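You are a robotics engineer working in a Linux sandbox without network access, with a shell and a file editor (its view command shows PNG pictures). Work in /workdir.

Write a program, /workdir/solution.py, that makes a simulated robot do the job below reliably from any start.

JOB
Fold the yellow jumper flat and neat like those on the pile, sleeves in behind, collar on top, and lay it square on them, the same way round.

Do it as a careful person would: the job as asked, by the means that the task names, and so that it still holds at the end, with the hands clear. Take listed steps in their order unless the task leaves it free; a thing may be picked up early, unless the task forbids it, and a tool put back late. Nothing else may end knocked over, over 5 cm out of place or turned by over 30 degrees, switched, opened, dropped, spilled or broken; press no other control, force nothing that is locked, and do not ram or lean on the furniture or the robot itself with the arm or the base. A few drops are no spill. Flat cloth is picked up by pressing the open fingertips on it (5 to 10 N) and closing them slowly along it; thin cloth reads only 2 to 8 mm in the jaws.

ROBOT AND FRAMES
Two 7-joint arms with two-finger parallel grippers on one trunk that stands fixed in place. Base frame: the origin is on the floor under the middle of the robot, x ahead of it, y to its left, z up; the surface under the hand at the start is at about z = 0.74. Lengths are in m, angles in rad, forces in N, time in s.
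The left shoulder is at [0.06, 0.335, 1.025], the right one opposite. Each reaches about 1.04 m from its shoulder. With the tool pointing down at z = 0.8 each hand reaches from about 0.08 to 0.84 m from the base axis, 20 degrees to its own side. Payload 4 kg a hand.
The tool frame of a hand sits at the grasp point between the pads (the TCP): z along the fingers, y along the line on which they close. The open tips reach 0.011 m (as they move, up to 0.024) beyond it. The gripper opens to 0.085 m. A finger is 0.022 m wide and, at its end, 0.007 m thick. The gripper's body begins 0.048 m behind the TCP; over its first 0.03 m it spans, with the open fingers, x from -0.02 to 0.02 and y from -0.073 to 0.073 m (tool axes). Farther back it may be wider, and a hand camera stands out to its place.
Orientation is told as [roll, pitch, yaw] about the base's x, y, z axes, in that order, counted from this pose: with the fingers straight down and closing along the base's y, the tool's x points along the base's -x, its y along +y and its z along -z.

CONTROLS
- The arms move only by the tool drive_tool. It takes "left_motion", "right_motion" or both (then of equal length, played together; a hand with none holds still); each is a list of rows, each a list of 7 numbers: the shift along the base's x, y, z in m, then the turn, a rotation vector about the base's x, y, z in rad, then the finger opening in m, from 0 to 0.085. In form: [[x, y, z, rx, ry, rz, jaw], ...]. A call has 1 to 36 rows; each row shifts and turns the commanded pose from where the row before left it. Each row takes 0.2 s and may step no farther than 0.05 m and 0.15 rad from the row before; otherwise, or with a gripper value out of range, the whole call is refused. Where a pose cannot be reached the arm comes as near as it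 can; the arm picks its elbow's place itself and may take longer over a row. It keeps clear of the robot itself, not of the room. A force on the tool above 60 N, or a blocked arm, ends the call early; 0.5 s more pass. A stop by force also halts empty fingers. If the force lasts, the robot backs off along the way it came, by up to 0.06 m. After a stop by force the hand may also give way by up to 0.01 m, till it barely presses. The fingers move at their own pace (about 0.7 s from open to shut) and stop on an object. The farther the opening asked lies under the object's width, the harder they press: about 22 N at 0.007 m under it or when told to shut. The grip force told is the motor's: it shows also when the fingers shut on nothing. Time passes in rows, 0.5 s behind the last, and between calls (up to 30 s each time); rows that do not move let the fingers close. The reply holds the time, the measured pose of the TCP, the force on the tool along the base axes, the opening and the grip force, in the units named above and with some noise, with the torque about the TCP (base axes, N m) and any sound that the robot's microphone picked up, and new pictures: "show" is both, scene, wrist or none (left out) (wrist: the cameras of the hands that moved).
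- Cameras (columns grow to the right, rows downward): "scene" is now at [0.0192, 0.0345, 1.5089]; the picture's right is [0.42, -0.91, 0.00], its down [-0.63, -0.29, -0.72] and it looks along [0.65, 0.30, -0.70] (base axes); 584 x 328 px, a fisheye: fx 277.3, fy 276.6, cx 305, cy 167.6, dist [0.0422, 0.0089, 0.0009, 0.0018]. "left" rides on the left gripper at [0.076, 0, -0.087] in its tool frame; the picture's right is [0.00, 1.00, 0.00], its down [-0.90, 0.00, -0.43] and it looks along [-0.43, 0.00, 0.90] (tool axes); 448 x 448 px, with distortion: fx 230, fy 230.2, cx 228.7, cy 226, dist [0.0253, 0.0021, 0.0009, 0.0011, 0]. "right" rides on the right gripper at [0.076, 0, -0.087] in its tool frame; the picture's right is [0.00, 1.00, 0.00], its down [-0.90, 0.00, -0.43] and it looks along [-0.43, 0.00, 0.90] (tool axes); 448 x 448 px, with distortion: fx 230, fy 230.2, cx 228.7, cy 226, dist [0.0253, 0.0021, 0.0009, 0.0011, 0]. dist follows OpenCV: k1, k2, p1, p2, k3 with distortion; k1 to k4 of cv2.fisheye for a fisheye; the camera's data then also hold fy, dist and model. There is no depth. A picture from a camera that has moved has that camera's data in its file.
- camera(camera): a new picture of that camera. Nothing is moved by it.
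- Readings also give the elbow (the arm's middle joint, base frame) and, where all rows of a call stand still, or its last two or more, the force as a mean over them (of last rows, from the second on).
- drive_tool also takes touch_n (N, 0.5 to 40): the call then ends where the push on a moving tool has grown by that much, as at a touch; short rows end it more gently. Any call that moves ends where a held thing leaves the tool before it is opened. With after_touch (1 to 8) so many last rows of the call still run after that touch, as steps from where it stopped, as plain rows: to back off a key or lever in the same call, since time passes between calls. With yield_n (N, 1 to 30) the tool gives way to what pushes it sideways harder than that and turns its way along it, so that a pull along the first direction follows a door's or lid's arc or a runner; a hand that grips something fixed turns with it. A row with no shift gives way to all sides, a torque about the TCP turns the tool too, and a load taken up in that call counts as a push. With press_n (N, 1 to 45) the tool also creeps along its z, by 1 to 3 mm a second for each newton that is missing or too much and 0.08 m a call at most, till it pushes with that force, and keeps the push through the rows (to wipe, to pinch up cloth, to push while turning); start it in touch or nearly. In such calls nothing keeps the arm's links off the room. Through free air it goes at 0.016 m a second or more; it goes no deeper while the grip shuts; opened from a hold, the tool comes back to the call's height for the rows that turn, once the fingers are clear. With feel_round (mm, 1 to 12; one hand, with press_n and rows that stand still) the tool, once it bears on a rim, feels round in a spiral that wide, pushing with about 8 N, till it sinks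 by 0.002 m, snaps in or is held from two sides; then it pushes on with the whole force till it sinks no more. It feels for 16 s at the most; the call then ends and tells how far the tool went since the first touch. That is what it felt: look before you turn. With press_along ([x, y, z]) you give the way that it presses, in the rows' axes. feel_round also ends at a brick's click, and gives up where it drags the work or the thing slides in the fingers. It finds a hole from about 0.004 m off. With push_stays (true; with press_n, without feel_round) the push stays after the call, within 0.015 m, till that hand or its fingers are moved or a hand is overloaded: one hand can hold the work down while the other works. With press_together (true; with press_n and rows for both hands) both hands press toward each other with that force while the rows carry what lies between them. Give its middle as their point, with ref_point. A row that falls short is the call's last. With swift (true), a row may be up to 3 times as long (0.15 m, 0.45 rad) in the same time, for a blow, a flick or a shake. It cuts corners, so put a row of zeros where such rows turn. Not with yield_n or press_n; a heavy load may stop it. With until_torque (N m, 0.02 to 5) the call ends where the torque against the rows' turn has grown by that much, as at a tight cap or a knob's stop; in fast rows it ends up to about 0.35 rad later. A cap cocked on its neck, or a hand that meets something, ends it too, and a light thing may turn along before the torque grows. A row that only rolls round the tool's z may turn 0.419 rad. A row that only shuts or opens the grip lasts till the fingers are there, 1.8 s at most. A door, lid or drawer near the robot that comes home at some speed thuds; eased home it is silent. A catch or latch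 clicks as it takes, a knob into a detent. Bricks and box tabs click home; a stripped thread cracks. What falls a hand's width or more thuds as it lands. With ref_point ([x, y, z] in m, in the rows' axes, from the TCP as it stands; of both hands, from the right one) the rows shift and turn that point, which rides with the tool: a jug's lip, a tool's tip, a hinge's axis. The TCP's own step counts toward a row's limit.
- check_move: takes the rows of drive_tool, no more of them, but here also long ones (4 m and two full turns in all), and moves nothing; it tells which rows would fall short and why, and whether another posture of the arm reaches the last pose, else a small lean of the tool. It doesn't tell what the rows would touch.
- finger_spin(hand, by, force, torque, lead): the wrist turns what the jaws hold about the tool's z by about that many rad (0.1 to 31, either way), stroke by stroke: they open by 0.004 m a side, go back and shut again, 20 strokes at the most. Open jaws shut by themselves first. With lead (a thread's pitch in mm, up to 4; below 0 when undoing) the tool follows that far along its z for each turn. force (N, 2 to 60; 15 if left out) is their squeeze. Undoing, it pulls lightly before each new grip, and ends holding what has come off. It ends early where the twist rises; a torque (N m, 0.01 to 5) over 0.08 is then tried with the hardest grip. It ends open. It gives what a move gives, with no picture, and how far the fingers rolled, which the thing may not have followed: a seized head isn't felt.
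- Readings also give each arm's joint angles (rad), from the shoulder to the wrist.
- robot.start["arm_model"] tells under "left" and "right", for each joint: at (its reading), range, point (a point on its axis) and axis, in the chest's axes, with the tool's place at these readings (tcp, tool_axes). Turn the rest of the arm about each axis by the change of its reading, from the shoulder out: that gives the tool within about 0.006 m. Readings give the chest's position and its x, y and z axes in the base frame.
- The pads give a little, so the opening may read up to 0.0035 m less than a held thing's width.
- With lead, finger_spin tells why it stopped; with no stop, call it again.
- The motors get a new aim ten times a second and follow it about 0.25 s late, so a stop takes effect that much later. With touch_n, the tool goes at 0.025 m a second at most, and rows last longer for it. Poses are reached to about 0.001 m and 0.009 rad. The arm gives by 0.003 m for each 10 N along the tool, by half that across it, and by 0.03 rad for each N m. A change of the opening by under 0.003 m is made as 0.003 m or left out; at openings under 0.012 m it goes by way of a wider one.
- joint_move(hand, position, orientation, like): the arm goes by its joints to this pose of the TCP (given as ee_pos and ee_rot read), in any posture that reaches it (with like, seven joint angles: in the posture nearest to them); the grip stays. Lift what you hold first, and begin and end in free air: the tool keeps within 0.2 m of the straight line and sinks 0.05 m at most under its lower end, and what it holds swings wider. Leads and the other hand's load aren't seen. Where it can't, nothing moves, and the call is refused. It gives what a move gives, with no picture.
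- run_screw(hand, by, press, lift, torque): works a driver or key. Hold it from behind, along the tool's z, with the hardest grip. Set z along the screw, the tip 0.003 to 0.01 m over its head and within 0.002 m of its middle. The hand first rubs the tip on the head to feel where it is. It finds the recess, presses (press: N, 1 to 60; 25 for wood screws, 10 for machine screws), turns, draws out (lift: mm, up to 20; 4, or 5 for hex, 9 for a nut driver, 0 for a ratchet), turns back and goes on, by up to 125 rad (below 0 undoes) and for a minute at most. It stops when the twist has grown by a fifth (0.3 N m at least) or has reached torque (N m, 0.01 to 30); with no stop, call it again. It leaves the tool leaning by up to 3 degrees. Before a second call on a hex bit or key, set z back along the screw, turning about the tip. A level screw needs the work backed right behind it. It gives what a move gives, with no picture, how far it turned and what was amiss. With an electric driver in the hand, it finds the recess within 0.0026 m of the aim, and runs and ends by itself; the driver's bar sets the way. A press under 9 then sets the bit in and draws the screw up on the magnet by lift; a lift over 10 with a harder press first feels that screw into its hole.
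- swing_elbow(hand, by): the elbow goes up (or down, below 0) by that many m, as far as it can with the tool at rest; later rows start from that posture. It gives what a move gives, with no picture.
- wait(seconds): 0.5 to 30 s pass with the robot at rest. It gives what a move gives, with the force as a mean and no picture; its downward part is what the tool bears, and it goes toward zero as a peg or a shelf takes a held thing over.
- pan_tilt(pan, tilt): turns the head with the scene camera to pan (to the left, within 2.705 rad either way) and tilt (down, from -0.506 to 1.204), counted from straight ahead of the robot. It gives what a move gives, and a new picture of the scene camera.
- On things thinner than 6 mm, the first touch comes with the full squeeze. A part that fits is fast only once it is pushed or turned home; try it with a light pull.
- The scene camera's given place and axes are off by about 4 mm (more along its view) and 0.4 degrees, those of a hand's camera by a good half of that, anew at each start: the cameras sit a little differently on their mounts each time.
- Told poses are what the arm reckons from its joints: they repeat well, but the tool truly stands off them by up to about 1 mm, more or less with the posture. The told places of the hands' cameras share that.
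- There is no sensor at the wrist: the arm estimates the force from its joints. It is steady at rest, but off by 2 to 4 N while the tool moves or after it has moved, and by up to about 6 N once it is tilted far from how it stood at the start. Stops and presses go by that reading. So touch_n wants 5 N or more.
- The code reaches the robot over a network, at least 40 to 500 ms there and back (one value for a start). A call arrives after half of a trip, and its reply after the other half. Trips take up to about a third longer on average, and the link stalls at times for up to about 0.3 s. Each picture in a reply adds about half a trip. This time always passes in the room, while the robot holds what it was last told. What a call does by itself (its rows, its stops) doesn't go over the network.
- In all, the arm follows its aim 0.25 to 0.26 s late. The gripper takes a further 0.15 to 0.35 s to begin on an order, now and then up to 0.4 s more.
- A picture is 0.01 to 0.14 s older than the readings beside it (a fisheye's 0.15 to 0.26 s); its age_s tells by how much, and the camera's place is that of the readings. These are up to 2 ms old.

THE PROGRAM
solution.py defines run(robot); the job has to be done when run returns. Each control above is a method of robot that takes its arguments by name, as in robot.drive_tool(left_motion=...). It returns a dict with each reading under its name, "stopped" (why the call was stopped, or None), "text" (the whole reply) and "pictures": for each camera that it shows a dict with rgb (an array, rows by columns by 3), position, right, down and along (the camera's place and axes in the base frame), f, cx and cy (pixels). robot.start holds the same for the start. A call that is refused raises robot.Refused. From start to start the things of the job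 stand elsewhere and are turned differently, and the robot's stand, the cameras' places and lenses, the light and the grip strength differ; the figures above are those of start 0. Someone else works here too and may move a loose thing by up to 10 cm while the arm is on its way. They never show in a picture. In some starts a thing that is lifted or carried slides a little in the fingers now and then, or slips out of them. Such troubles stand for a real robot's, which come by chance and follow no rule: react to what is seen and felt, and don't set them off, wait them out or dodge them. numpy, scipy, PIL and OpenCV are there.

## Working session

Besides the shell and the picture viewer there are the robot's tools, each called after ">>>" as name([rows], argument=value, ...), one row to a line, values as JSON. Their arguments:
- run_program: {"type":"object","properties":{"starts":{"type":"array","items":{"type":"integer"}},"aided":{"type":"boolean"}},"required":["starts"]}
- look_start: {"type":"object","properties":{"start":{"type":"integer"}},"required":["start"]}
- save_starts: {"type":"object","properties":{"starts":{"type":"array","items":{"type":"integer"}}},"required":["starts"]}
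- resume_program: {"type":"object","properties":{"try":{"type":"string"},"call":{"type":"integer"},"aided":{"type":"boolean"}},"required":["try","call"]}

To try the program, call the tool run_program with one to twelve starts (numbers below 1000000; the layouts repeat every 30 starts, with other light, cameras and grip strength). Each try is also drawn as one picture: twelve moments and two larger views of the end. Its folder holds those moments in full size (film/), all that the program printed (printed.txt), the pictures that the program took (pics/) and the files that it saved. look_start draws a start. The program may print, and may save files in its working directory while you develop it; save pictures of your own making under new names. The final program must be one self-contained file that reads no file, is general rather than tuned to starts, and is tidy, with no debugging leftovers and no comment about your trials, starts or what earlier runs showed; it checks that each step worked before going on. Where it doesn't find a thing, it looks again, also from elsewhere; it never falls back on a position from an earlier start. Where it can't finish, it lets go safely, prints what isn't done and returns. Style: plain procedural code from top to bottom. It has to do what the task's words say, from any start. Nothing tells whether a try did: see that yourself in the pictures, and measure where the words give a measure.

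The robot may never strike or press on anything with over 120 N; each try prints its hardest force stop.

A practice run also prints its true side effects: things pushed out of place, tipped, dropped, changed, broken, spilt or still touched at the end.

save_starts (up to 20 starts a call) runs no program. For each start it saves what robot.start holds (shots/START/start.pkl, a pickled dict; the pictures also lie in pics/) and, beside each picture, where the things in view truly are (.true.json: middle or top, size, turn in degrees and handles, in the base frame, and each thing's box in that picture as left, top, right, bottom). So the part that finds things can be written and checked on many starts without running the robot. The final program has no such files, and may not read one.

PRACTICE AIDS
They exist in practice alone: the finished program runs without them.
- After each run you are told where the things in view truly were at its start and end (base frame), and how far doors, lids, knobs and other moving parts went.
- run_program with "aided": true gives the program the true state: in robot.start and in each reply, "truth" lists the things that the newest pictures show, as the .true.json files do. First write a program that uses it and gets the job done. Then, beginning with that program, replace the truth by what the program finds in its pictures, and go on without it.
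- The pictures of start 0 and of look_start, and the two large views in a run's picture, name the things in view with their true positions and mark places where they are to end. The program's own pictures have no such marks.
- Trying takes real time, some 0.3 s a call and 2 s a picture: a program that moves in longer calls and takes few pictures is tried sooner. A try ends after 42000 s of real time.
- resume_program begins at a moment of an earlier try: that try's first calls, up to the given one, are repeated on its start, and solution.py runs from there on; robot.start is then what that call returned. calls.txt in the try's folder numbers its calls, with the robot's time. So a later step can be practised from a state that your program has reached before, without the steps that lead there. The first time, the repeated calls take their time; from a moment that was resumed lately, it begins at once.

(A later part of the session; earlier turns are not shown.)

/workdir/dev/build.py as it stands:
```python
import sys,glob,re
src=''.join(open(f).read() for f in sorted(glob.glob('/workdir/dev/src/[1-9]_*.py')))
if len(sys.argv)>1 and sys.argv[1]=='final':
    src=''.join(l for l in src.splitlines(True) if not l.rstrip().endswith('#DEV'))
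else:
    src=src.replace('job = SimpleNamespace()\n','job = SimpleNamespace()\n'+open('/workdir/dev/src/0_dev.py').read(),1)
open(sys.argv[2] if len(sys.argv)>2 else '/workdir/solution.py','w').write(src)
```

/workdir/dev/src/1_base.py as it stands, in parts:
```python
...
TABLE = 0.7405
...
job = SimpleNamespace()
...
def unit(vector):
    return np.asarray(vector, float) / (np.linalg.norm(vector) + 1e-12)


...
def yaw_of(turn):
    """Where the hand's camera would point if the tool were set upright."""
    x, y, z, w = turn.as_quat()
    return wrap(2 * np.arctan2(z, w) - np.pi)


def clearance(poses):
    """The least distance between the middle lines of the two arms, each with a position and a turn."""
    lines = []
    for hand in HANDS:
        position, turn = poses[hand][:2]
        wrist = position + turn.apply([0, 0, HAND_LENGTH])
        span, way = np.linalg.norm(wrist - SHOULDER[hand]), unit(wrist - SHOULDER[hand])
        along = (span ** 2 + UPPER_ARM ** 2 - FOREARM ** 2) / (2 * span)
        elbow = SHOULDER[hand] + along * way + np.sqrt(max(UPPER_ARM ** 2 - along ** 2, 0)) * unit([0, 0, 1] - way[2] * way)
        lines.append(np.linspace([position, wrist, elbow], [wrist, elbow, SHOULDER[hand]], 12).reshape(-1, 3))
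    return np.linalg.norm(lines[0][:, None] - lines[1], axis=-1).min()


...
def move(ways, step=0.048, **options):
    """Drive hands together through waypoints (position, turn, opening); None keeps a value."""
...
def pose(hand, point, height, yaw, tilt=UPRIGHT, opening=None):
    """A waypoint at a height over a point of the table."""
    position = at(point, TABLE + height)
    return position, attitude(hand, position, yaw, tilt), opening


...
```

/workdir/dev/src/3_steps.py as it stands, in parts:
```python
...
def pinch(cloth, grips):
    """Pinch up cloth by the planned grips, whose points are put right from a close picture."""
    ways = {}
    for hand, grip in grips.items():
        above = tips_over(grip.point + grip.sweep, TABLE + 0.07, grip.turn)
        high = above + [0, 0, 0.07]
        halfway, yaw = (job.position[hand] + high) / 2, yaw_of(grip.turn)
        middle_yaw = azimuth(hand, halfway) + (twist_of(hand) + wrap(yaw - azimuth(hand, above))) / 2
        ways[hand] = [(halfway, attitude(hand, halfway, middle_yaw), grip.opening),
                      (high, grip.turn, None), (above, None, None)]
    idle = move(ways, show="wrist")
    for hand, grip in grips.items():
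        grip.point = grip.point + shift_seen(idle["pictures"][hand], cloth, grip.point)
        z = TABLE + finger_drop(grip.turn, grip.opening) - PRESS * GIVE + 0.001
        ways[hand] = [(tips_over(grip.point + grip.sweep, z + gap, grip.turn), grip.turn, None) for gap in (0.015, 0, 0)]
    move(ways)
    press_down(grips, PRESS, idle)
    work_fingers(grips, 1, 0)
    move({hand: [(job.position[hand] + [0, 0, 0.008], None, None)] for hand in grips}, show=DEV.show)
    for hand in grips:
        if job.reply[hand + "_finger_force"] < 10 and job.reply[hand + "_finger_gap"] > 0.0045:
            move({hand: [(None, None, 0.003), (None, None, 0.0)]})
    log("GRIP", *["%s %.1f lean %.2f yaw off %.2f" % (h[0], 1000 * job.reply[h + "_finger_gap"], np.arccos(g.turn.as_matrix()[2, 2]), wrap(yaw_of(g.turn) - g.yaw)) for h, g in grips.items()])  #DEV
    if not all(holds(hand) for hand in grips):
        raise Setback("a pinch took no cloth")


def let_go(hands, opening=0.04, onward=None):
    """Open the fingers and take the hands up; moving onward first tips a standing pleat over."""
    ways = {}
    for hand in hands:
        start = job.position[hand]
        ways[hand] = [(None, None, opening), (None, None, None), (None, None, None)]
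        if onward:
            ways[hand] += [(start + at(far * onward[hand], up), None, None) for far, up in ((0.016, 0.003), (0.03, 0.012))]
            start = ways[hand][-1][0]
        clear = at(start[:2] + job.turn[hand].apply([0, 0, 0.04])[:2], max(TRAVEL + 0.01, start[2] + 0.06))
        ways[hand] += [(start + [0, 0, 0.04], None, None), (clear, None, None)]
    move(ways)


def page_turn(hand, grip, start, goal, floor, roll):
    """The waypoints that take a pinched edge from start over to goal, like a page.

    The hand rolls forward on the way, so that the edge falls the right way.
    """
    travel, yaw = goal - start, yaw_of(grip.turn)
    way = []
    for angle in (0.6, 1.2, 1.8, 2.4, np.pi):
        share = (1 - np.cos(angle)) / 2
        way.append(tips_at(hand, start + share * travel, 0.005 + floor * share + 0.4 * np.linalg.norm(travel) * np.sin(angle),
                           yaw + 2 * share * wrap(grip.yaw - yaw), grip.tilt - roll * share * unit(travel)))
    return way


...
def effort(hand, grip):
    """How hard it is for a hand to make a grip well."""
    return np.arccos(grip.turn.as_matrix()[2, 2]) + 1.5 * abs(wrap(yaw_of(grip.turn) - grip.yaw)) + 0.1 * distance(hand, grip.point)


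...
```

```bash
cd /workdir; python3 - <<'E'
s=open('dev/src/1_base.py').read()
s=s.replace('''def clearance(''','''def tilt_of(turn):
    fingers = turn.apply([0, 0, -1])
    return unit(fingers[:2]) * np.arctan2(np.linalg.norm(fingers[:2]), -fingers[2])


def clearance(''')
open('dev/src/1_base.py','w').write(s)
s=open('dev/src/3_steps.py').read()
a=s.index('def let_go'); b=s.index('def page_turn')
s=s[:a]+'''def let_go(hands, opening=0.04, onward=None):
    """Open the fingers and take the hands up; moving onward first tips a standing pleat over."""
    ways = {}
    for hand in hands:
        point, height, turn = job.position[hand][:2], job.position[hand][2] - TABLE, job.turn[hand]
        ahead = onward[hand] if onward else np.zeros(2)
        ways[hand] = [(None, None, opening), (None, None, None), (None, None, None)]
        ways[hand] += [pose(hand, point + far * ahead, height + up, yaw_of(turn), tilt_of(turn))
                       for far, up in ((0.016, 0.004), (0.028, 0.014), (0.028, 0.05), (0.02, max(0.15 - height, 0.07)))]
    move(ways)


'''+s[b:]
s=s.replace("np.arccos(g.turn.as_matrix()[2, 2])","np.linalg.norm(tilt_of(g.turn))").replace("np.arccos(grip.turn.as_matrix()[2, 2])","np.linalg.norm(tilt_of(grip.turn))")
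open('dev/src/3_steps.py','w').write(s)
E
python3 dev/build.py dev dev/sol.py; cd dev; time (python3 mock.py 21 6 12 25 18 22 1 17 27 11 | grep -v '^real'); grep -E 'GRIP|flaps |draw|sleeve |SETB|moved' /tmp/mock/log.txt | grep -v 'pic\|t=' | cut -c1-200;  python3 mock.py 21; grep -E 'GRIP|flaps |draw|sleeve |SETB|moved' /tmp/mock/log.txt | grep -v 'pic\|t=' | cut -c1-200
```

```text
21 t 238 held 90 far {'lay_on_pile': 0.736} near {}
6 t 258 held 95 far {'lay_on_pile': 0.739} near {}
12 t 254 held 90 far {} near {}
25 t 268 held 106 far {} near {}
18 t 238 held 84 far {} near {}
22 t 268 held 105 far {'lay_on_pile.pinch': 0.728} near {'open_by_cuffs.pinch pile': 0.003, 'open_by_cuffs.work_fingers pile': 0.003}
1 t 268 held 96 far {} near {}
17 t 228 held 94 far {} near {'fold_in_half.let_go arms': 0.01}
27 t 274 held 93 far {} near {}
11 t 277 held 97 far {} near {}
GRIP r 3.0 lean 0.09 yaw off 0.00
GRIP l 3.0 lean 0.00 yaw off 0.00
GRIP l 3.0 lean 0.04 yaw off 0.00 r 3.0 lean 0.04 yaw off 0.00
flaps 1 [0.1, np.float64(0.33199999999999996)] ('left', 'right') room 0.1183 effort 2.5045
flaps 1 [0.1, np.float64(0.33199999999999996)] ('right', 'left') room 0.1196 effort 2.1025
flaps 1 [0.1] ('left', 'right') room 1 effort 0.0751
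flaps 1 [0.1] ('right', 'left') room 1 effort 2.1025
GRIP l 3.0 lean 0.03 yaw off 0.00
body [0.387 0.363] [1.    0.003] moved [0. 0. 0.] 0.7671
flaps 1 [np.float64(0.3233333333333334)] ('left', 'right') room 1 effort 0.0961
flaps 1 [np.float64(0.3233333333333334)] ('right', 'left') room 1 effort 2.5028
GRIP l 3.0 lean 0.03 yaw off 0.00
body [0.387 0.363] [1.    0.003] moved [0. 0. 0.] 0.8386
flaps -1 [0.1, np.float64(0.33199999999999996)] ('left', 'right') room 0.0157 effort 0.8992
flaps -1 [0.1, np.float64(0.33199999999999996)] ('right', 'left') room 0.1023 effort 0.1022
flaps -1 [0.1] ('left', 'right') room 1 effort 0.0736
flaps -1 [0.1] ('right', 'left') room 1 effort 0.1022
GRIP l 3.0 lean 0.03 yaw off 0.00
body [0.387 0.363] [1.    0.003] moved [0. 0. 0.] 0.7783
flaps -1 [np.float64(0.3208510638297873)] ('left', 'right') room 1 effort 0.0951
flaps -1 [np.float64(0.3208510638297873)] ('right', 'left') room 1 effort 0.9444
GRIP l 3.0 lean 0.03 yaw off 0.00
body [0.387 0.363] [1.    0.003] moved [0. 0. 0.] 0.8474
sleeve 1 0.2697 (np.float64(0.25195476670362044), np.float64(0.19395072588804432)) left 1.678
GRIP l 3.0 lean 0.03 yaw off 0.00
body [0.387 0.363] [1.    0.003] moved [0. 0. 0.] 0.8847
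sleeve -1 0.2666 (np.float64(-0.25159112904717906), np.float64(0.19257235801597927)) left -1.6814
GRIP l 3.0 lean 0.03 yaw off 0.00
body [0.387 0.363] [1.    0.003] moved [0. 0. 0.] 0.8773
top 0.183 hem 0.184 [np.float64(0.081), np.float64(0.082)] draw 0.14
GRIP l 3.0 lean 0.24 yaw off 0.00 r 3.0 lean 0.24 yaw off 0.00
body [0.387 0.363] [1.    0.003] moved [0. 0. 0.] 0.2144
GRIP l 3.0 lean 0.14 yaw off 0.00 r 3.0 lean 0.41 yaw off 0.00
real 6
21 t 238 held 90 far {'lay_on_pile': 0.736} near {}
GRIP r 3.0 lean 0.00 yaw off 0.00
GRIP l 3.0 lean 0.00 yaw off 0.00
GRIP l 3.0 lean 0.04 yaw off 0.00 r 3.0 lean 0.04 yaw off 0.00
flaps 1 [0.1, np.float64(0.33199999999999996)] ('left', 'right') room 0.0811 effort 1.5131
flaps 1 [0.1, np.float64(0.33199999999999996)] ('right', 'left') room 0.0692 effort 1.0532
flaps 1 [0.1] ('left', 'right') room 1 effort 0.0756
flaps 1 [0.1] ('right', 'left') room 1 effort 1.0532
GRIP l 3.0 lean 0.03 yaw off 0.00
body [0.387 0.205] [ 0.965 -0.261] moved [0. 0. 0.] 0.7776
flaps 1 [np.float64(0.32061224489795925)] ('left', 'right') room 1 effort 0.0973
flaps 1 [np.float64(0.32061224489795925)] ('right', 'left') room 1 effort 1.3612
GRIP l 3.0 lean 0.03 yaw off 0.00
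body [0.387 0.205] [ 0.965 -0.261] moved [0. 0. 0.] 0.8346
flaps -1 [0.1, np.float64(0.33199999999999996)] ('left', 'right') room 0.1545 effort 0.1011
flaps -1 [0.1, np.float64(0.33199999999999996)] ('right', 'left') room 0.0721 effort 0.0998
flaps -1 [0.1, np.float64(0.33199999999999996)] ('left', 'right') room 0.1545 effort 0.1011
flaps -1 [0.1, np.float64(0.33199999999999996)] ('right', 'left') room 0.0721 effort 0.0998
GRIP l 3.0 lean 0.03 yaw off 0.00 r 3.0 lean 0.03 yaw off 0.00
body [0.387 0.205] [ 0.965 -0.261] moved [0. 0. 0.] 0.7479
sleeve 1 0.2673 (np.float64(0.2509750077669378), np.float64(0.19218664327013552)) left 1.6718
GRIP l 3.0 lean 0.03 yaw off 0.00
body [0.387 0.205] [ 0.965 -0.261] moved [0. 0. 0.] 0.9004
sleeve -1 0.2678 (np.float64(-0.2527010980825991), np.float64(0.19339368849512065)) left -1.6552
GRIP l 3.0 lean 0.03 yaw off 0.00
body [0.387 0.205] [ 0.965 -0.261] moved [0. 0. 0.] 0.8765
top 0.183 hem 0.185 [np.float64(0.082), np.float64(0.082)] draw 0.14
GRIP l 3.0 lean 0.24 yaw off 0.00 r 3.0 lean 0.24 yaw off 0.00
body [0.387 0.205] [ 0.965 -0.261] moved [0. 0. 0.] 0.2088
GRIP l 3.0 lean 0.24 yaw off 0.00 r 3.0 lean 0.24 yaw off 0.00
real	1m1.363s
user	0m58.748s
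sys	0m3.711s
```

```bash
cd /workdir; python3 dev/build.py
```

```text
(no output)
```

>>> run_program(starts=[21,16,19,6,12,25,18,22,1,17,27,11])

```text
start 21: the program ran to its end; ended at 477 s after 167 calls; force stops 0; side effects: none; picture: runs/011_start21/film.png
truly, at the start (base frame, m): yellow jumper middle [0.48, 0.013, 0.764], its own corners (two of the hem, then the upper outer ends) [[0.52, 0.103, 0.745], [0.542, -0.094, 0.743], [0.492, -0.035, 0.749], [0.427, 0.023, 0.743]], the middle of its top edge [0.55, 0.018, 0.741], 20% lying open; folded yellow jumper middle [0.439, -0.401, 0.778], turned -93.0 degrees; folded yellow jumper middle [0.448, -0.393, 0.753], turned -95.0 degrees
truly, at the end (base frame, m): yellow jumper middle [0.417, -0.398, 0.807], its own corners (two of the hem, then the upper outer ends) [[0.494, -0.452, 0.805], [0.443, -0.361, 0.799], [0.467, -0.421, 0.802], [0.461, -0.36, 0.801]], the middle of its top edge [0.509, -0.417, 0.796], 21% lying open; folded yellow jumper middle [0.439, -0.401, 0.778], turned -93.0 degrees; folded yellow jumper middle [0.448, -0.393, 0.753], turned -95.0 degrees; scarf middle [0.508, -0.8, 0.803], its own corners [[0.736, -0.907, 0.803], [0.742, -0.719, 0.803], [0.284, -0.699, 0.803], [0.278, -0.887, 0.803]], 100% lying open
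a pinch took no cloth
real 5856

start 16: the program ran to its end; ended at 436 s after 155 calls; force stops 0; side effects: none; picture: runs/011_start16/film.png
truly, at the start (base frame, m): yellow jumper middle [0.529, -0.02, 0.764], its own corners (two of the hem, then the upper outer ends) [[0.529, 0.078, 0.745], [0.629, -0.093, 0.743], [0.56, -0.059, 0.749], [0.476, -0.033, 0.743]], the middle of its top edge [0.591, 0.013, 0.741], 20% lying open; folded yellow jumper middle [0.505, -0.405, 0.778], turned -86.0 degrees; folded yellow jumper middle [0.509, -0.397, 0.753], turned -89.0 degrees
truly, at the end (base frame, m): yellow jumper middle [0.488, -0.407, 0.807], its own corners (two of the hem, then the upper outer ends) [[0.571, -0.43, 0.801], [0.526, -0.37, 0.799], [0.508, -0.462, 0.804], [0.514, -0.38, 0.8]], the middle of its top edge [0.569, -0.406, 0.797], 23% lying open; folded yellow jumper middle [0.505, -0.405, 0.778], turned -87.0 degrees; folded yellow jumper middle [0.509, -0.397, 0.753], turned -89.0 degrees
real 5510

start 19: the program ran to its end; ended at 427 s after 171 calls; force stops 0; side effects: none; picture: runs/011_start19/film.png
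truly, at the start (base frame, m): yellow jumper middle [0.503, -0.039, 0.764], its own corners (two of the hem, then the upper outer ends) [[0.53, 0.055, 0.745], [0.579, -0.136, 0.743], [0.522, -0.084, 0.749], [0.449, -0.036, 0.743]], the middle of its top edge [0.572, -0.024, 0.741], 20% lying open; folded yellow jumper middle [0.496, -0.381, 0.778], turned -93.0 degrees; folded yellow jumper middle [0.505, -0.374, 0.753], turned -95.0 degrees
truly, at the end (base frame, m): yellow jumper middle [0.635, 0.109, 0.75], its own corners (two of the hem, then the upper outer ends) [[0.765, 0.043, 0.762], [0.725, 0.125, 0.762], [0.495, 0.102, 0.763], [0.516, 0.133, 0.759]], the middle of its top edge [0.452, 0.134, 0.742], 42% lying open; folded yellow jumper middle [0.496, -0.381, 0.778], turned -93.0 degrees; folded yellow jumper middle [0.505, -0.374, 0.753], turned -95.0 degrees; scarf middle [0.508, -0.8, 0.803], its own corners [[0.737, -0.907, 0.803], [0.743, -0.719, 0.803], [0.284, -0.699, 0.803], [0.278, -0.887, 0.803]], 100% lying open
a pinch took no cloth
a pinch took no cloth
a pinch took no cloth
a fold did not work
real 5274

start 6: the program ran to its end; ended at 484 s after 187 calls; force stops 0; side effects: none; picture: runs/011_start6/film.png
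truly, at the start (base frame, m): yellow jumper middle [0.471, 0.032, 0.764], its own corners (two of the hem, then the upper outer ends) [[0.469, 0.13, 0.745], [0.572, -0.039, 0.743], [0.502, -0.006, 0.749], [0.418, 0.018, 0.743]], the middle of its top edge [0.532, 0.066, 0.741], 20% lying open; folded yellow jumper middle [0.471, -0.343, 0.778], turned -113.0 degrees; folded yellow jumper middle [0.474, -0.339, 0.753], turned -116.0 degrees
truly, at the end (base frame, m): yellow jumper middle [0.443, -0.322, 0.811], its own corners (two of the hem, then the upper outer ends) [[0.48, -0.358, 0.812], [0.453, -0.24, 0.81], [0.43, -0.378, 0.804], [0.465, -0.297, 0.844]], the middle of its top edge [0.476, -0.382, 0.829], 24% lying open; folded yellow jumper middle [0.471, -0.343, 0.778], turned -114.0 degrees; folded yellow jumper middle [0.474, -0.339, 0.753], turned -116.0 degrees
a pinch took no cloth
a pinch took no cloth
real 5699

start 12: the program ran to its end; ended at 462 s after 151 calls; force stops 0; side effects: none; picture: runs/011_start12/film.png
truly, at the start (base frame, m): yellow jumper middle [0.492, -0.015, 0.764], its own corners (two of the hem, then the upper outer ends) [[0.543, 0.069, 0.745], [0.538, -0.129, 0.743], [0.497, -0.063, 0.749], [0.44, 0.003, 0.743]], the middle of its top edge [0.561, -0.019, 0.741], 20% lying open; folded yellow jumper middle [0.465, -0.298, 0.778], turned -84.0 degrees; folded yellow jumper middle [0.467, -0.286, 0.753], turned -86.0 degrees
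truly, at the end (base frame, m): yellow jumper middle [0.444, -0.304, 0.807], its own corners (two of the hem, then the upper outer ends) [[0.531, -0.333, 0.803], [0.472, -0.258, 0.803], [0.506, -0.353, 0.804], [0.425, -0.219, 0.81]], the middle of its top edge [0.538, -0.281, 0.795], 22% lying open; folded yellow jumper middle [0.465, -0.298, 0.778], turned -84.0 degrees; folded yellow jumper middle [0.467, -0.286, 0.753], turned -86.0 degrees
real 5587

start 25: the program ran to its end; ended at 479 s after 175 calls; force stops 0; side effects: none; picture: runs/011_start25/film.png
truly, at the start (base frame, m): yellow jumper middle [0.481, -0.194, 0.764], its own corners (two of the hem, then the upper outer ends) [[0.481, -0.096, 0.745], [0.58, -0.268, 0.743], [0.511, -0.233, 0.749], [0.427, -0.207, 0.743]], the middle of its top edge [0.542, -0.162, 0.741], 20% lying open; folded yellow jumper middle [0.536, -0.477, 0.778], turned -59.0 degrees; folded yellow jumper middle [0.536, -0.46, 0.753], turned -62.0 degrees
truly, at the end (base frame, m): yellow jumper middle [0.512, -0.487, 0.812], its own corners (two of the hem, then the upper outer ends) [[0.618, -0.524, 0.795], [0.53, -0.439, 0.81], [0.574, -0.509, 0.792], [0.55, -0.452, 0.793]], the middle of its top edge [0.609, -0.444, 0.793], 21% lying open; folded yellow jumper middle [0.536, -0.477, 0.778], turned -59.0 degrees; scarf middle [0.458, -0.95, 0.803], its own corners [[0.687, -1.057, 0.803], [0.693, -0.869, 0.803], [0.234, -0.849, 0.803], [0.228, -1.037, 0.803]], 100% lying open; folded yellow jumper middle [0.536, -0.46, 0.753], turned -62.0 degrees
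a pinch took no cloth
a pinch took no cloth
real 5941

start 18: the program ran to its end; ended at 348 s after 141 calls; force stops 0; side effects: none; picture: runs/011_start18/film.png
truly, at the start (base frame, m): yellow jumper middle [0.533, -0.012, 0.764], its own corners (two of the hem, then the upper outer ends) [[0.536, 0.086, 0.745], [0.629, -0.089, 0.743], [0.561, -0.052, 0.749], [0.479, -0.022, 0.743]], the middle of its top edge [0.596, 0.019, 0.741], 20% lying open; folded yellow jumper middle [0.476, -0.271, 0.778], turned -87.0 degrees; folded yellow jumper middle [0.48, -0.263, 0.753], turned -90.0 degrees
truly, at the end (base frame, m): yellow jumper middle [0.438, -0.254, 0.813], its own corners (two of the hem, then the upper outer ends) [[0.474, -0.203, 0.792], [0.465, -0.226, 0.825], [0.454, -0.322, 0.792], [0.503, -0.241, 0.799]], the middle of its top edge [0.543, -0.266, 0.793], 20% lying open; folded yellow jumper middle [0.476, -0.271, 0.778], turned -87.0 degrees; folded yellow jumper middle [0.48, -0.263, 0.753], turned -90.0 degrees; scarf middle [0.508, -0.8, 0.803], its own corners [[0.736, -0.907, 0.803], [0.742, -0.719, 0.803], [0.284, -0.699, 0.803], [0.278, -0.887, 0.803]], 100% lying open
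real 4298

start 22: the program ran to its end; ended at 442 s after 156 calls; force stops 0; side effects: none; picture: runs/011_start22/film.png
truly, at the start (base frame, m): yellow jumper middle [0.408, -0.068, 0.764], its own corners (two of the hem, then the upper outer ends) [[0.433, 0.027, 0.745], [0.486, -0.164, 0.743], [0.427, -0.113, 0.749], [0.353, -0.066, 0.743]], the middle of its top edge [0.476, -0.052, 0.741], 20% lying open; folded yellow jumper middle [0.385, -0.313, 0.778], turned -82.0 degrees; folded yellow jumper middle [0.387, -0.299, 0.753], turned -85.0 degrees
truly, at the end (base frame, m): yellow jumper middle [0.338, -0.28, 0.802], its own corners (two of the hem, then the upper outer ends) [[0.364, -0.225, 0.8], [0.311, -0.217, 0.76], [0.393, -0.33, 0.793], [0.41, -0.272, 0.792]], the middle of its top edge [0.468, -0.317, 0.793], 26% lying open; folded yellow jumper middle [0.385, -0.313, 0.778], turned -82.0 degrees; folded yellow jumper middle [0.387, -0.299, 0.753], turned -85.0 degrees
real 5751

start 1: the program ran to its end; ended at 468 s after 158 calls; force stops 0; side effects: none; picture: runs/011_start1/film.png
truly, at the start (base frame, m): yellow jumper middle [0.569, 0.179, 0.764], its own corners (two of the hem, then the upper outer ends) [[0.61, 0.268, 0.745], [0.63, 0.071, 0.743], [0.581, 0.131, 0.748], [0.516, 0.19, 0.743]], the middle of its top edge [0.639, 0.183, 0.741], 20% lying open; folded yellow jumper middle [0.511, -0.242, 0.778], turned -87.0 degrees; folded yellow jumper middle [0.516, -0.234, 0.753], turned -90.0 degrees
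truly, at the end (base frame, m): yellow jumper middle [0.662, 0.176, 0.75], its own corners (two of the hem, then the upper outer ends) [[0.808, 0.156, 0.752], [0.745, 0.216, 0.76], [0.532, 0.115, 0.769], [0.538, 0.181, 0.759]], the middle of its top edge [0.479, 0.152, 0.742], 43% lying open; scarf middle [0.558, -0.65, 0.803], its own corners [[0.786, -0.757, 0.803], [0.792, -0.569, 0.803], [0.334, -0.549, 0.803], [0.328, -0.737, 0.803]], 100% lying open; folded yellow jumper middle [0.511, -0.242, 0.778], turned -87.0 degrees; folded yellow jumper middle [0.516, -0.234, 0.753], turned -90.0 degrees
a pinch took no cloth
a pinch took no cloth
a pinch took no cloth
a fold did not work
real 5429

start 17: the program ran to its end; ended at 343 s after 134 calls; force stops 0; side effects: none; picture: runs/011_start17/film.png
truly, at the start (base frame, m): yellow jumper middle [0.619, -0.091, 0.764], its own corners (two of the hem, then the upper outer ends) [[0.642, -0.186, 0.745], [0.505, -0.044, 0.743], [0.58, -0.061, 0.749], [0.667, -0.066, 0.743]], the middle of its top edge [0.567, -0.138, 0.741], 20% lying open; folded yellow jumper middle [0.691, 0.31, 0.778], turned 86.0 degrees; folded yellow jumper middle [0.683, 0.303, 0.753], turned 83.0 degrees
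truly, at the end (base frame, m): yellow jumper middle [0.712, 0.318, 0.809], its own corners (two of the hem, then the upper outer ends) [[0.652, 0.354, 0.803], [0.685, 0.287, 0.813], [0.678, 0.348, 0.807], [0.66, 0.302, 0.814]], the middle of its top edge [0.628, 0.318, 0.799], 19% lying open; sealed box of size dots middle [0.27, 0.47, 0.77], turned 95.0 degrees
real 4953

start 27: the program ran to its end; ended at 408 s after 149 calls; force stops 0; side effects: none; picture: runs/011_start27/film.png
truly, at the start (base frame, m): yellow jumper middle [0.515, 0.338, 0.764], its own corners (two of the hem, then the upper outer ends) [[0.556, 0.427, 0.745], [0.575, 0.23, 0.743], [0.527, 0.29, 0.749], [0.462, 0.349, 0.743]], the middle of its top edge [0.585, 0.342, 0.741], 20% lying open; folded yellow jumper middle [0.516, -0.028, 0.778], turned -86.0 degrees; folded yellow jumper middle [0.519, -0.019, 0.753], turned -88.0 degrees
truly, at the end (base frame, m): yellow jumper middle [0.478, -0.012, 0.814], its own corners (two of the hem, then the upper outer ends) [[0.497, 0.069, 0.795], [0.474, 0.018, 0.826], [0.517, -0.056, 0.805], [0.511, -0.012, 0.804]], the middle of its top edge [0.577, -0.026, 0.793], 20% lying open; scarf middle [0.508, -0.5, 0.803], its own corners [[0.736, -0.607, 0.803], [0.742, -0.419, 0.803], [0.284, -0.399, 0.803], [0.278, -0.587, 0.803]], 100% lying open
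real 5064

start 11: the program ran to its end; ended at 392 s after 154 calls; force stops 0; side effects: none; picture: runs/011_start11/film.png
truly, at the start (base frame, m): yellow jumper middle [0.515, 0.316, 0.764], its own corners (two of the hem, then the upper outer ends) [[0.565, 0.4, 0.745], [0.561, 0.202, 0.743], [0.52, 0.267, 0.749], [0.462, 0.333, 0.743]], the middle of its top edge [0.584, 0.312, 0.741], 20% lying open; folded yellow jumper middle [0.449, -0.005, 0.778], turned -91.0 degrees; folded yellow jumper middle [0.457, 0.003, 0.753], turned -93.0 degrees
truly, at the end (base frame, m): yellow jumper middle [0.64, 0.333, 0.75], its own corners (two of the hem, then the upper outer ends) [[0.779, 0.322, 0.759], [0.719, 0.395, 0.759], [0.509, 0.29, 0.763], [0.511, 0.33, 0.755]], the middle of its top edge [0.455, 0.313, 0.742], 43% lying open; scarf middle [0.508, -0.45, 0.803], its own corners [[0.736, -0.557, 0.803], [0.742, -0.369, 0.803], [0.284, -0.349, 0.803], [0.278, -0.537, 0.803]], 100% lying open
a pinch took no cloth
a pinch took no cloth
a pinch took no cloth
a fold did not work
real 4662
```

```bash
cd /workdir; for s in 21 16 19 6 12 25 18 22 1 17 27 11; do echo "== $s $(ls runs/011_start$s | grep -E '(look|run)_(left|right).png' | cut -c1-3 | tr '\n' ' ')"; grep -E '^(GRIP|SETB|trail)' runs/011_start$s/log.txt | sed 's/GRIP //; s/ lean /:/g; s/ yaw off 0.00//g; s/ yaw off -0.00//g; s/SETBACK.*/X/' | tr '\n' '|'; echo; done
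```

```text
== 21 004 012 019 024 029 034 039 044 049 055 062 064 073 
r 5.3:0.00|trail 0.72 -0.056|l 4.6:0.00|l 2.3:0.04 r 2.3:0.04|l 3.0:0.03|l 4.2:0.12|l 2.3:0.03|r 2.3:0.07|l 4.6:0.03|l 3.0:0.21|l 0.0:0.36 r 2.7:0.36|X|l 1.5:0.33 r 3.0:0.33|l 4.2:0.36 r 4.9:0.36|
== 16 005 014 021 026 031 036 041 046 051 058 060 069 
r 5.9:0.00|trail 0.72 -0.05|l 4.3:0.00|l 3.7:0.04 r 4.0:0.04|l 4.0:0.03|l 3.1:0.24|r 4.3:0.03|r 2.5:0.27|l 3.7:0.03|r 4.0:0.03|l 1.5:0.36 r 1.5:0.36|l 8.1:0.14 r 5.9:0.14|
== 19 004 012 019 024 029 034 039 044 049 054 060 066 072 073 
r 5.5:0.00|trail 0.72 -0.054|l 4.8:0.00|l 2.3:0.04 r 2.3:0.04|l 3.2:0.03|l 3.2:0.15|l 2.8:0.03|r 2.8:0.12|l 3.9:0.03|l 3.7:0.18|l 2.8:0.03|l 0.0:0.36 r 0.0:0.36|X|l 0.0:0.36 r 0.0:0.36|X|l 0.0:0.36 r 1.6:0.36|X|X|
== 6 004 012 019 024 029 034 039 044 049 053 058 064 071 073 082 
r 5.7:0.00|trail 0.72 -0.03|l 4.9:0.00|l 3.0:0.04 r 3.0:0.04|l 3.0:0.03|l 4.2:0.07|l 3.0:0.03|r 3.4:0.03|l 5.3:0.03|l 3.0:0.03|l 0.0:0.03|X|l 4.2:0.03|l 3.0:0.24 r 0.0:0.24|X|l 4.2:0.24 r 1.9:0.24|l 3.4:0.24 r 3.4:0.24|
== 12 004 012 019 024 029 034 039 044 049 056 058 067 
r 5.9:0.00|trail 0.72 -0.06|l 4.0:0.00|l 2.9:0.04 r 2.9:0.04|l 4.3:0.03|l 3.6:0.09|r 4.0:0.03|r 3.2:0.33|l 3.6:0.03|r 3.6:0.03|l 2.9:0.36 r 2.9:0.36|l 6.5:0.14 r 7.9:0.14|
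== 25 004 012 019 024 029 034 039 044 049 055 061 068 070 079 
r 5.6:0.00|trail 0.72 -0.054|l 3.9:0.00|l 2.8:0.04 r 2.8:0.04|r 3.6:0.03|l 2.5:0.03|r 3.1:0.03|r 3.1:0.12|r 2.8:0.03|r 3.6:0.07|l 0.0:0.24 r 3.1:0.24|X|l 2.0:0.24 r 0.0:0.24|X|l 2.5:0.24 r 2.8:0.24|l 4.5:0.03|r 5.3:0.03|
== 18 004 012 019 024 029 034 039 044 049 056 058 067 
r 5.9:0.00|trail 0.72 -0.048|l 3.9:0.00|l 3.5:0.04 r 2.3:0.04|l 2.7:0.03|l 2.7:0.03|l 2.7:0.03|l 3.5:0.15|l 3.1:0.03|r 3.9:0.03|l 2.0:0.33 r 1.6:0.33|l 3.5:0.36 r 2.3:0.78 yaw off -0.42|
== 22 004 012 019 024 029 034 039 044 049 056 058 067 
r 4.7:0.00|trail 0.72 -0.0265|l 3.9:0.00|l 2.3:0.04 r 2.3:0.04|l 3.6:0.03|l 2.3:0.03|l 3.9:0.03|r 3.1:0.03|l 3.9:0.03|l 2.3:0.03|l 2.1:0.36 r 1.6:0.36|r 4.7:0.18|l 5.2:0.03|
== 1 004 012 019 024 029 034 039 044 049 055 061 067 068 
r 4.7:0.00|trail 0.72 0.018|l 4.0:0.00|l 2.5:0.04 r 2.5:0.04|l 3.7:0.03|l 2.8:0.09|l 3.1:0.03|l 3.1:0.21|l 4.0:0.03|l 2.8:0.51 yaw off -0.12|l 0.0:0.36 r 2.5:0.36|X|l 0.0:0.36 r 1.2:0.36|X|l 0.0:0.36 r 1.2:0.36|X|X|
== 17 004 012 019 026 033 038 043 050 052 061 
l 6.1:0.00|trail 0.72 -0.0489|r 4.8:0.00|l 1.9:0.04 r 2.4:0.04|r 3.2:0.03 l 2.9:0.03|l 3.5:0.03 r 2.4:0.03|r 3.5:0.03|l 3.2:0.03|l 1.6:0.36 r 2.9:0.36|l 4.8:0.03|r 4.0:0.03|
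== 27 004 012 019 024 029 034 039 044 049 056 058 067 
r 6.0:0.27|trail 0.72 0.018|l 4.4:0.00|l 2.7:0.04 r 3.2:0.04|l 3.6:0.03|l 3.2:0.03|l 4.4:0.03|l 2.4:0.12|l 4.0:0.03|l 2.7:0.04|l 2.0:0.36 r 3.2:0.36|l 4.0:0.36 r 3.6:0.87 yaw off -0.42|
== 11 004 012 019 024 029 034 039 044 049 055 061 067 068 
r 4.7:0.12|trail 0.72 0.046|l 4.3:0.24|l 4.3:0.04 r 4.3:0.04|l 3.7:0.03|l 2.5:0.04|l 3.7:0.03|l 1.9:0.03|l 3.7:0.03|l 4.0:0.03|l 0.0:0.36 r 1.2:0.36|X|l 0.0:0.36 r 0.0:0.36|X|l 0.0:0.36 r 0.0:0.36|X|X|
```

```bash
cd /workdir; ls; ls dev dev/src; ls runs | tail -30; wc -l dev/src/*.py
```

```text
dev
pics
runs
shots
solution.py
start0
dev:
a.png
build.py
cam.py
hooks.py
lib0.py
lib1.py
m.py
mock.py
o.png
o.py
pin.py
probe.py
sheet.py
sheet0.png
sheet1.png
sheet2.png
sol.py
src
src_008
src_009
strip.py
t1.py
t2.py
tops.py
z.py

dev/src:
0_dev.py
1_base.py
2_vision.py
3_steps.py
4_var.py
008_start21
008_start22
008_start25
008_start28
008_start6
009_start1
009_start10
009_start12
009_start16
009_start17
009_start18
009_start19
009_start21
009_start22
009_start25
009_start28
009_start6
010_start22
011_start1
011_start11
011_start12
011_start16
011_start17
011_start18
011_start19
011_start21
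011_start22
011_start25
011_start27
011_start6
   19 dev/src/0_dev.py
  279 dev/src/1_base.py
  374 dev/src/2_vision.py
  495 dev/src/3_steps.py
    3 dev/src/4_var.py
 1170 total
```

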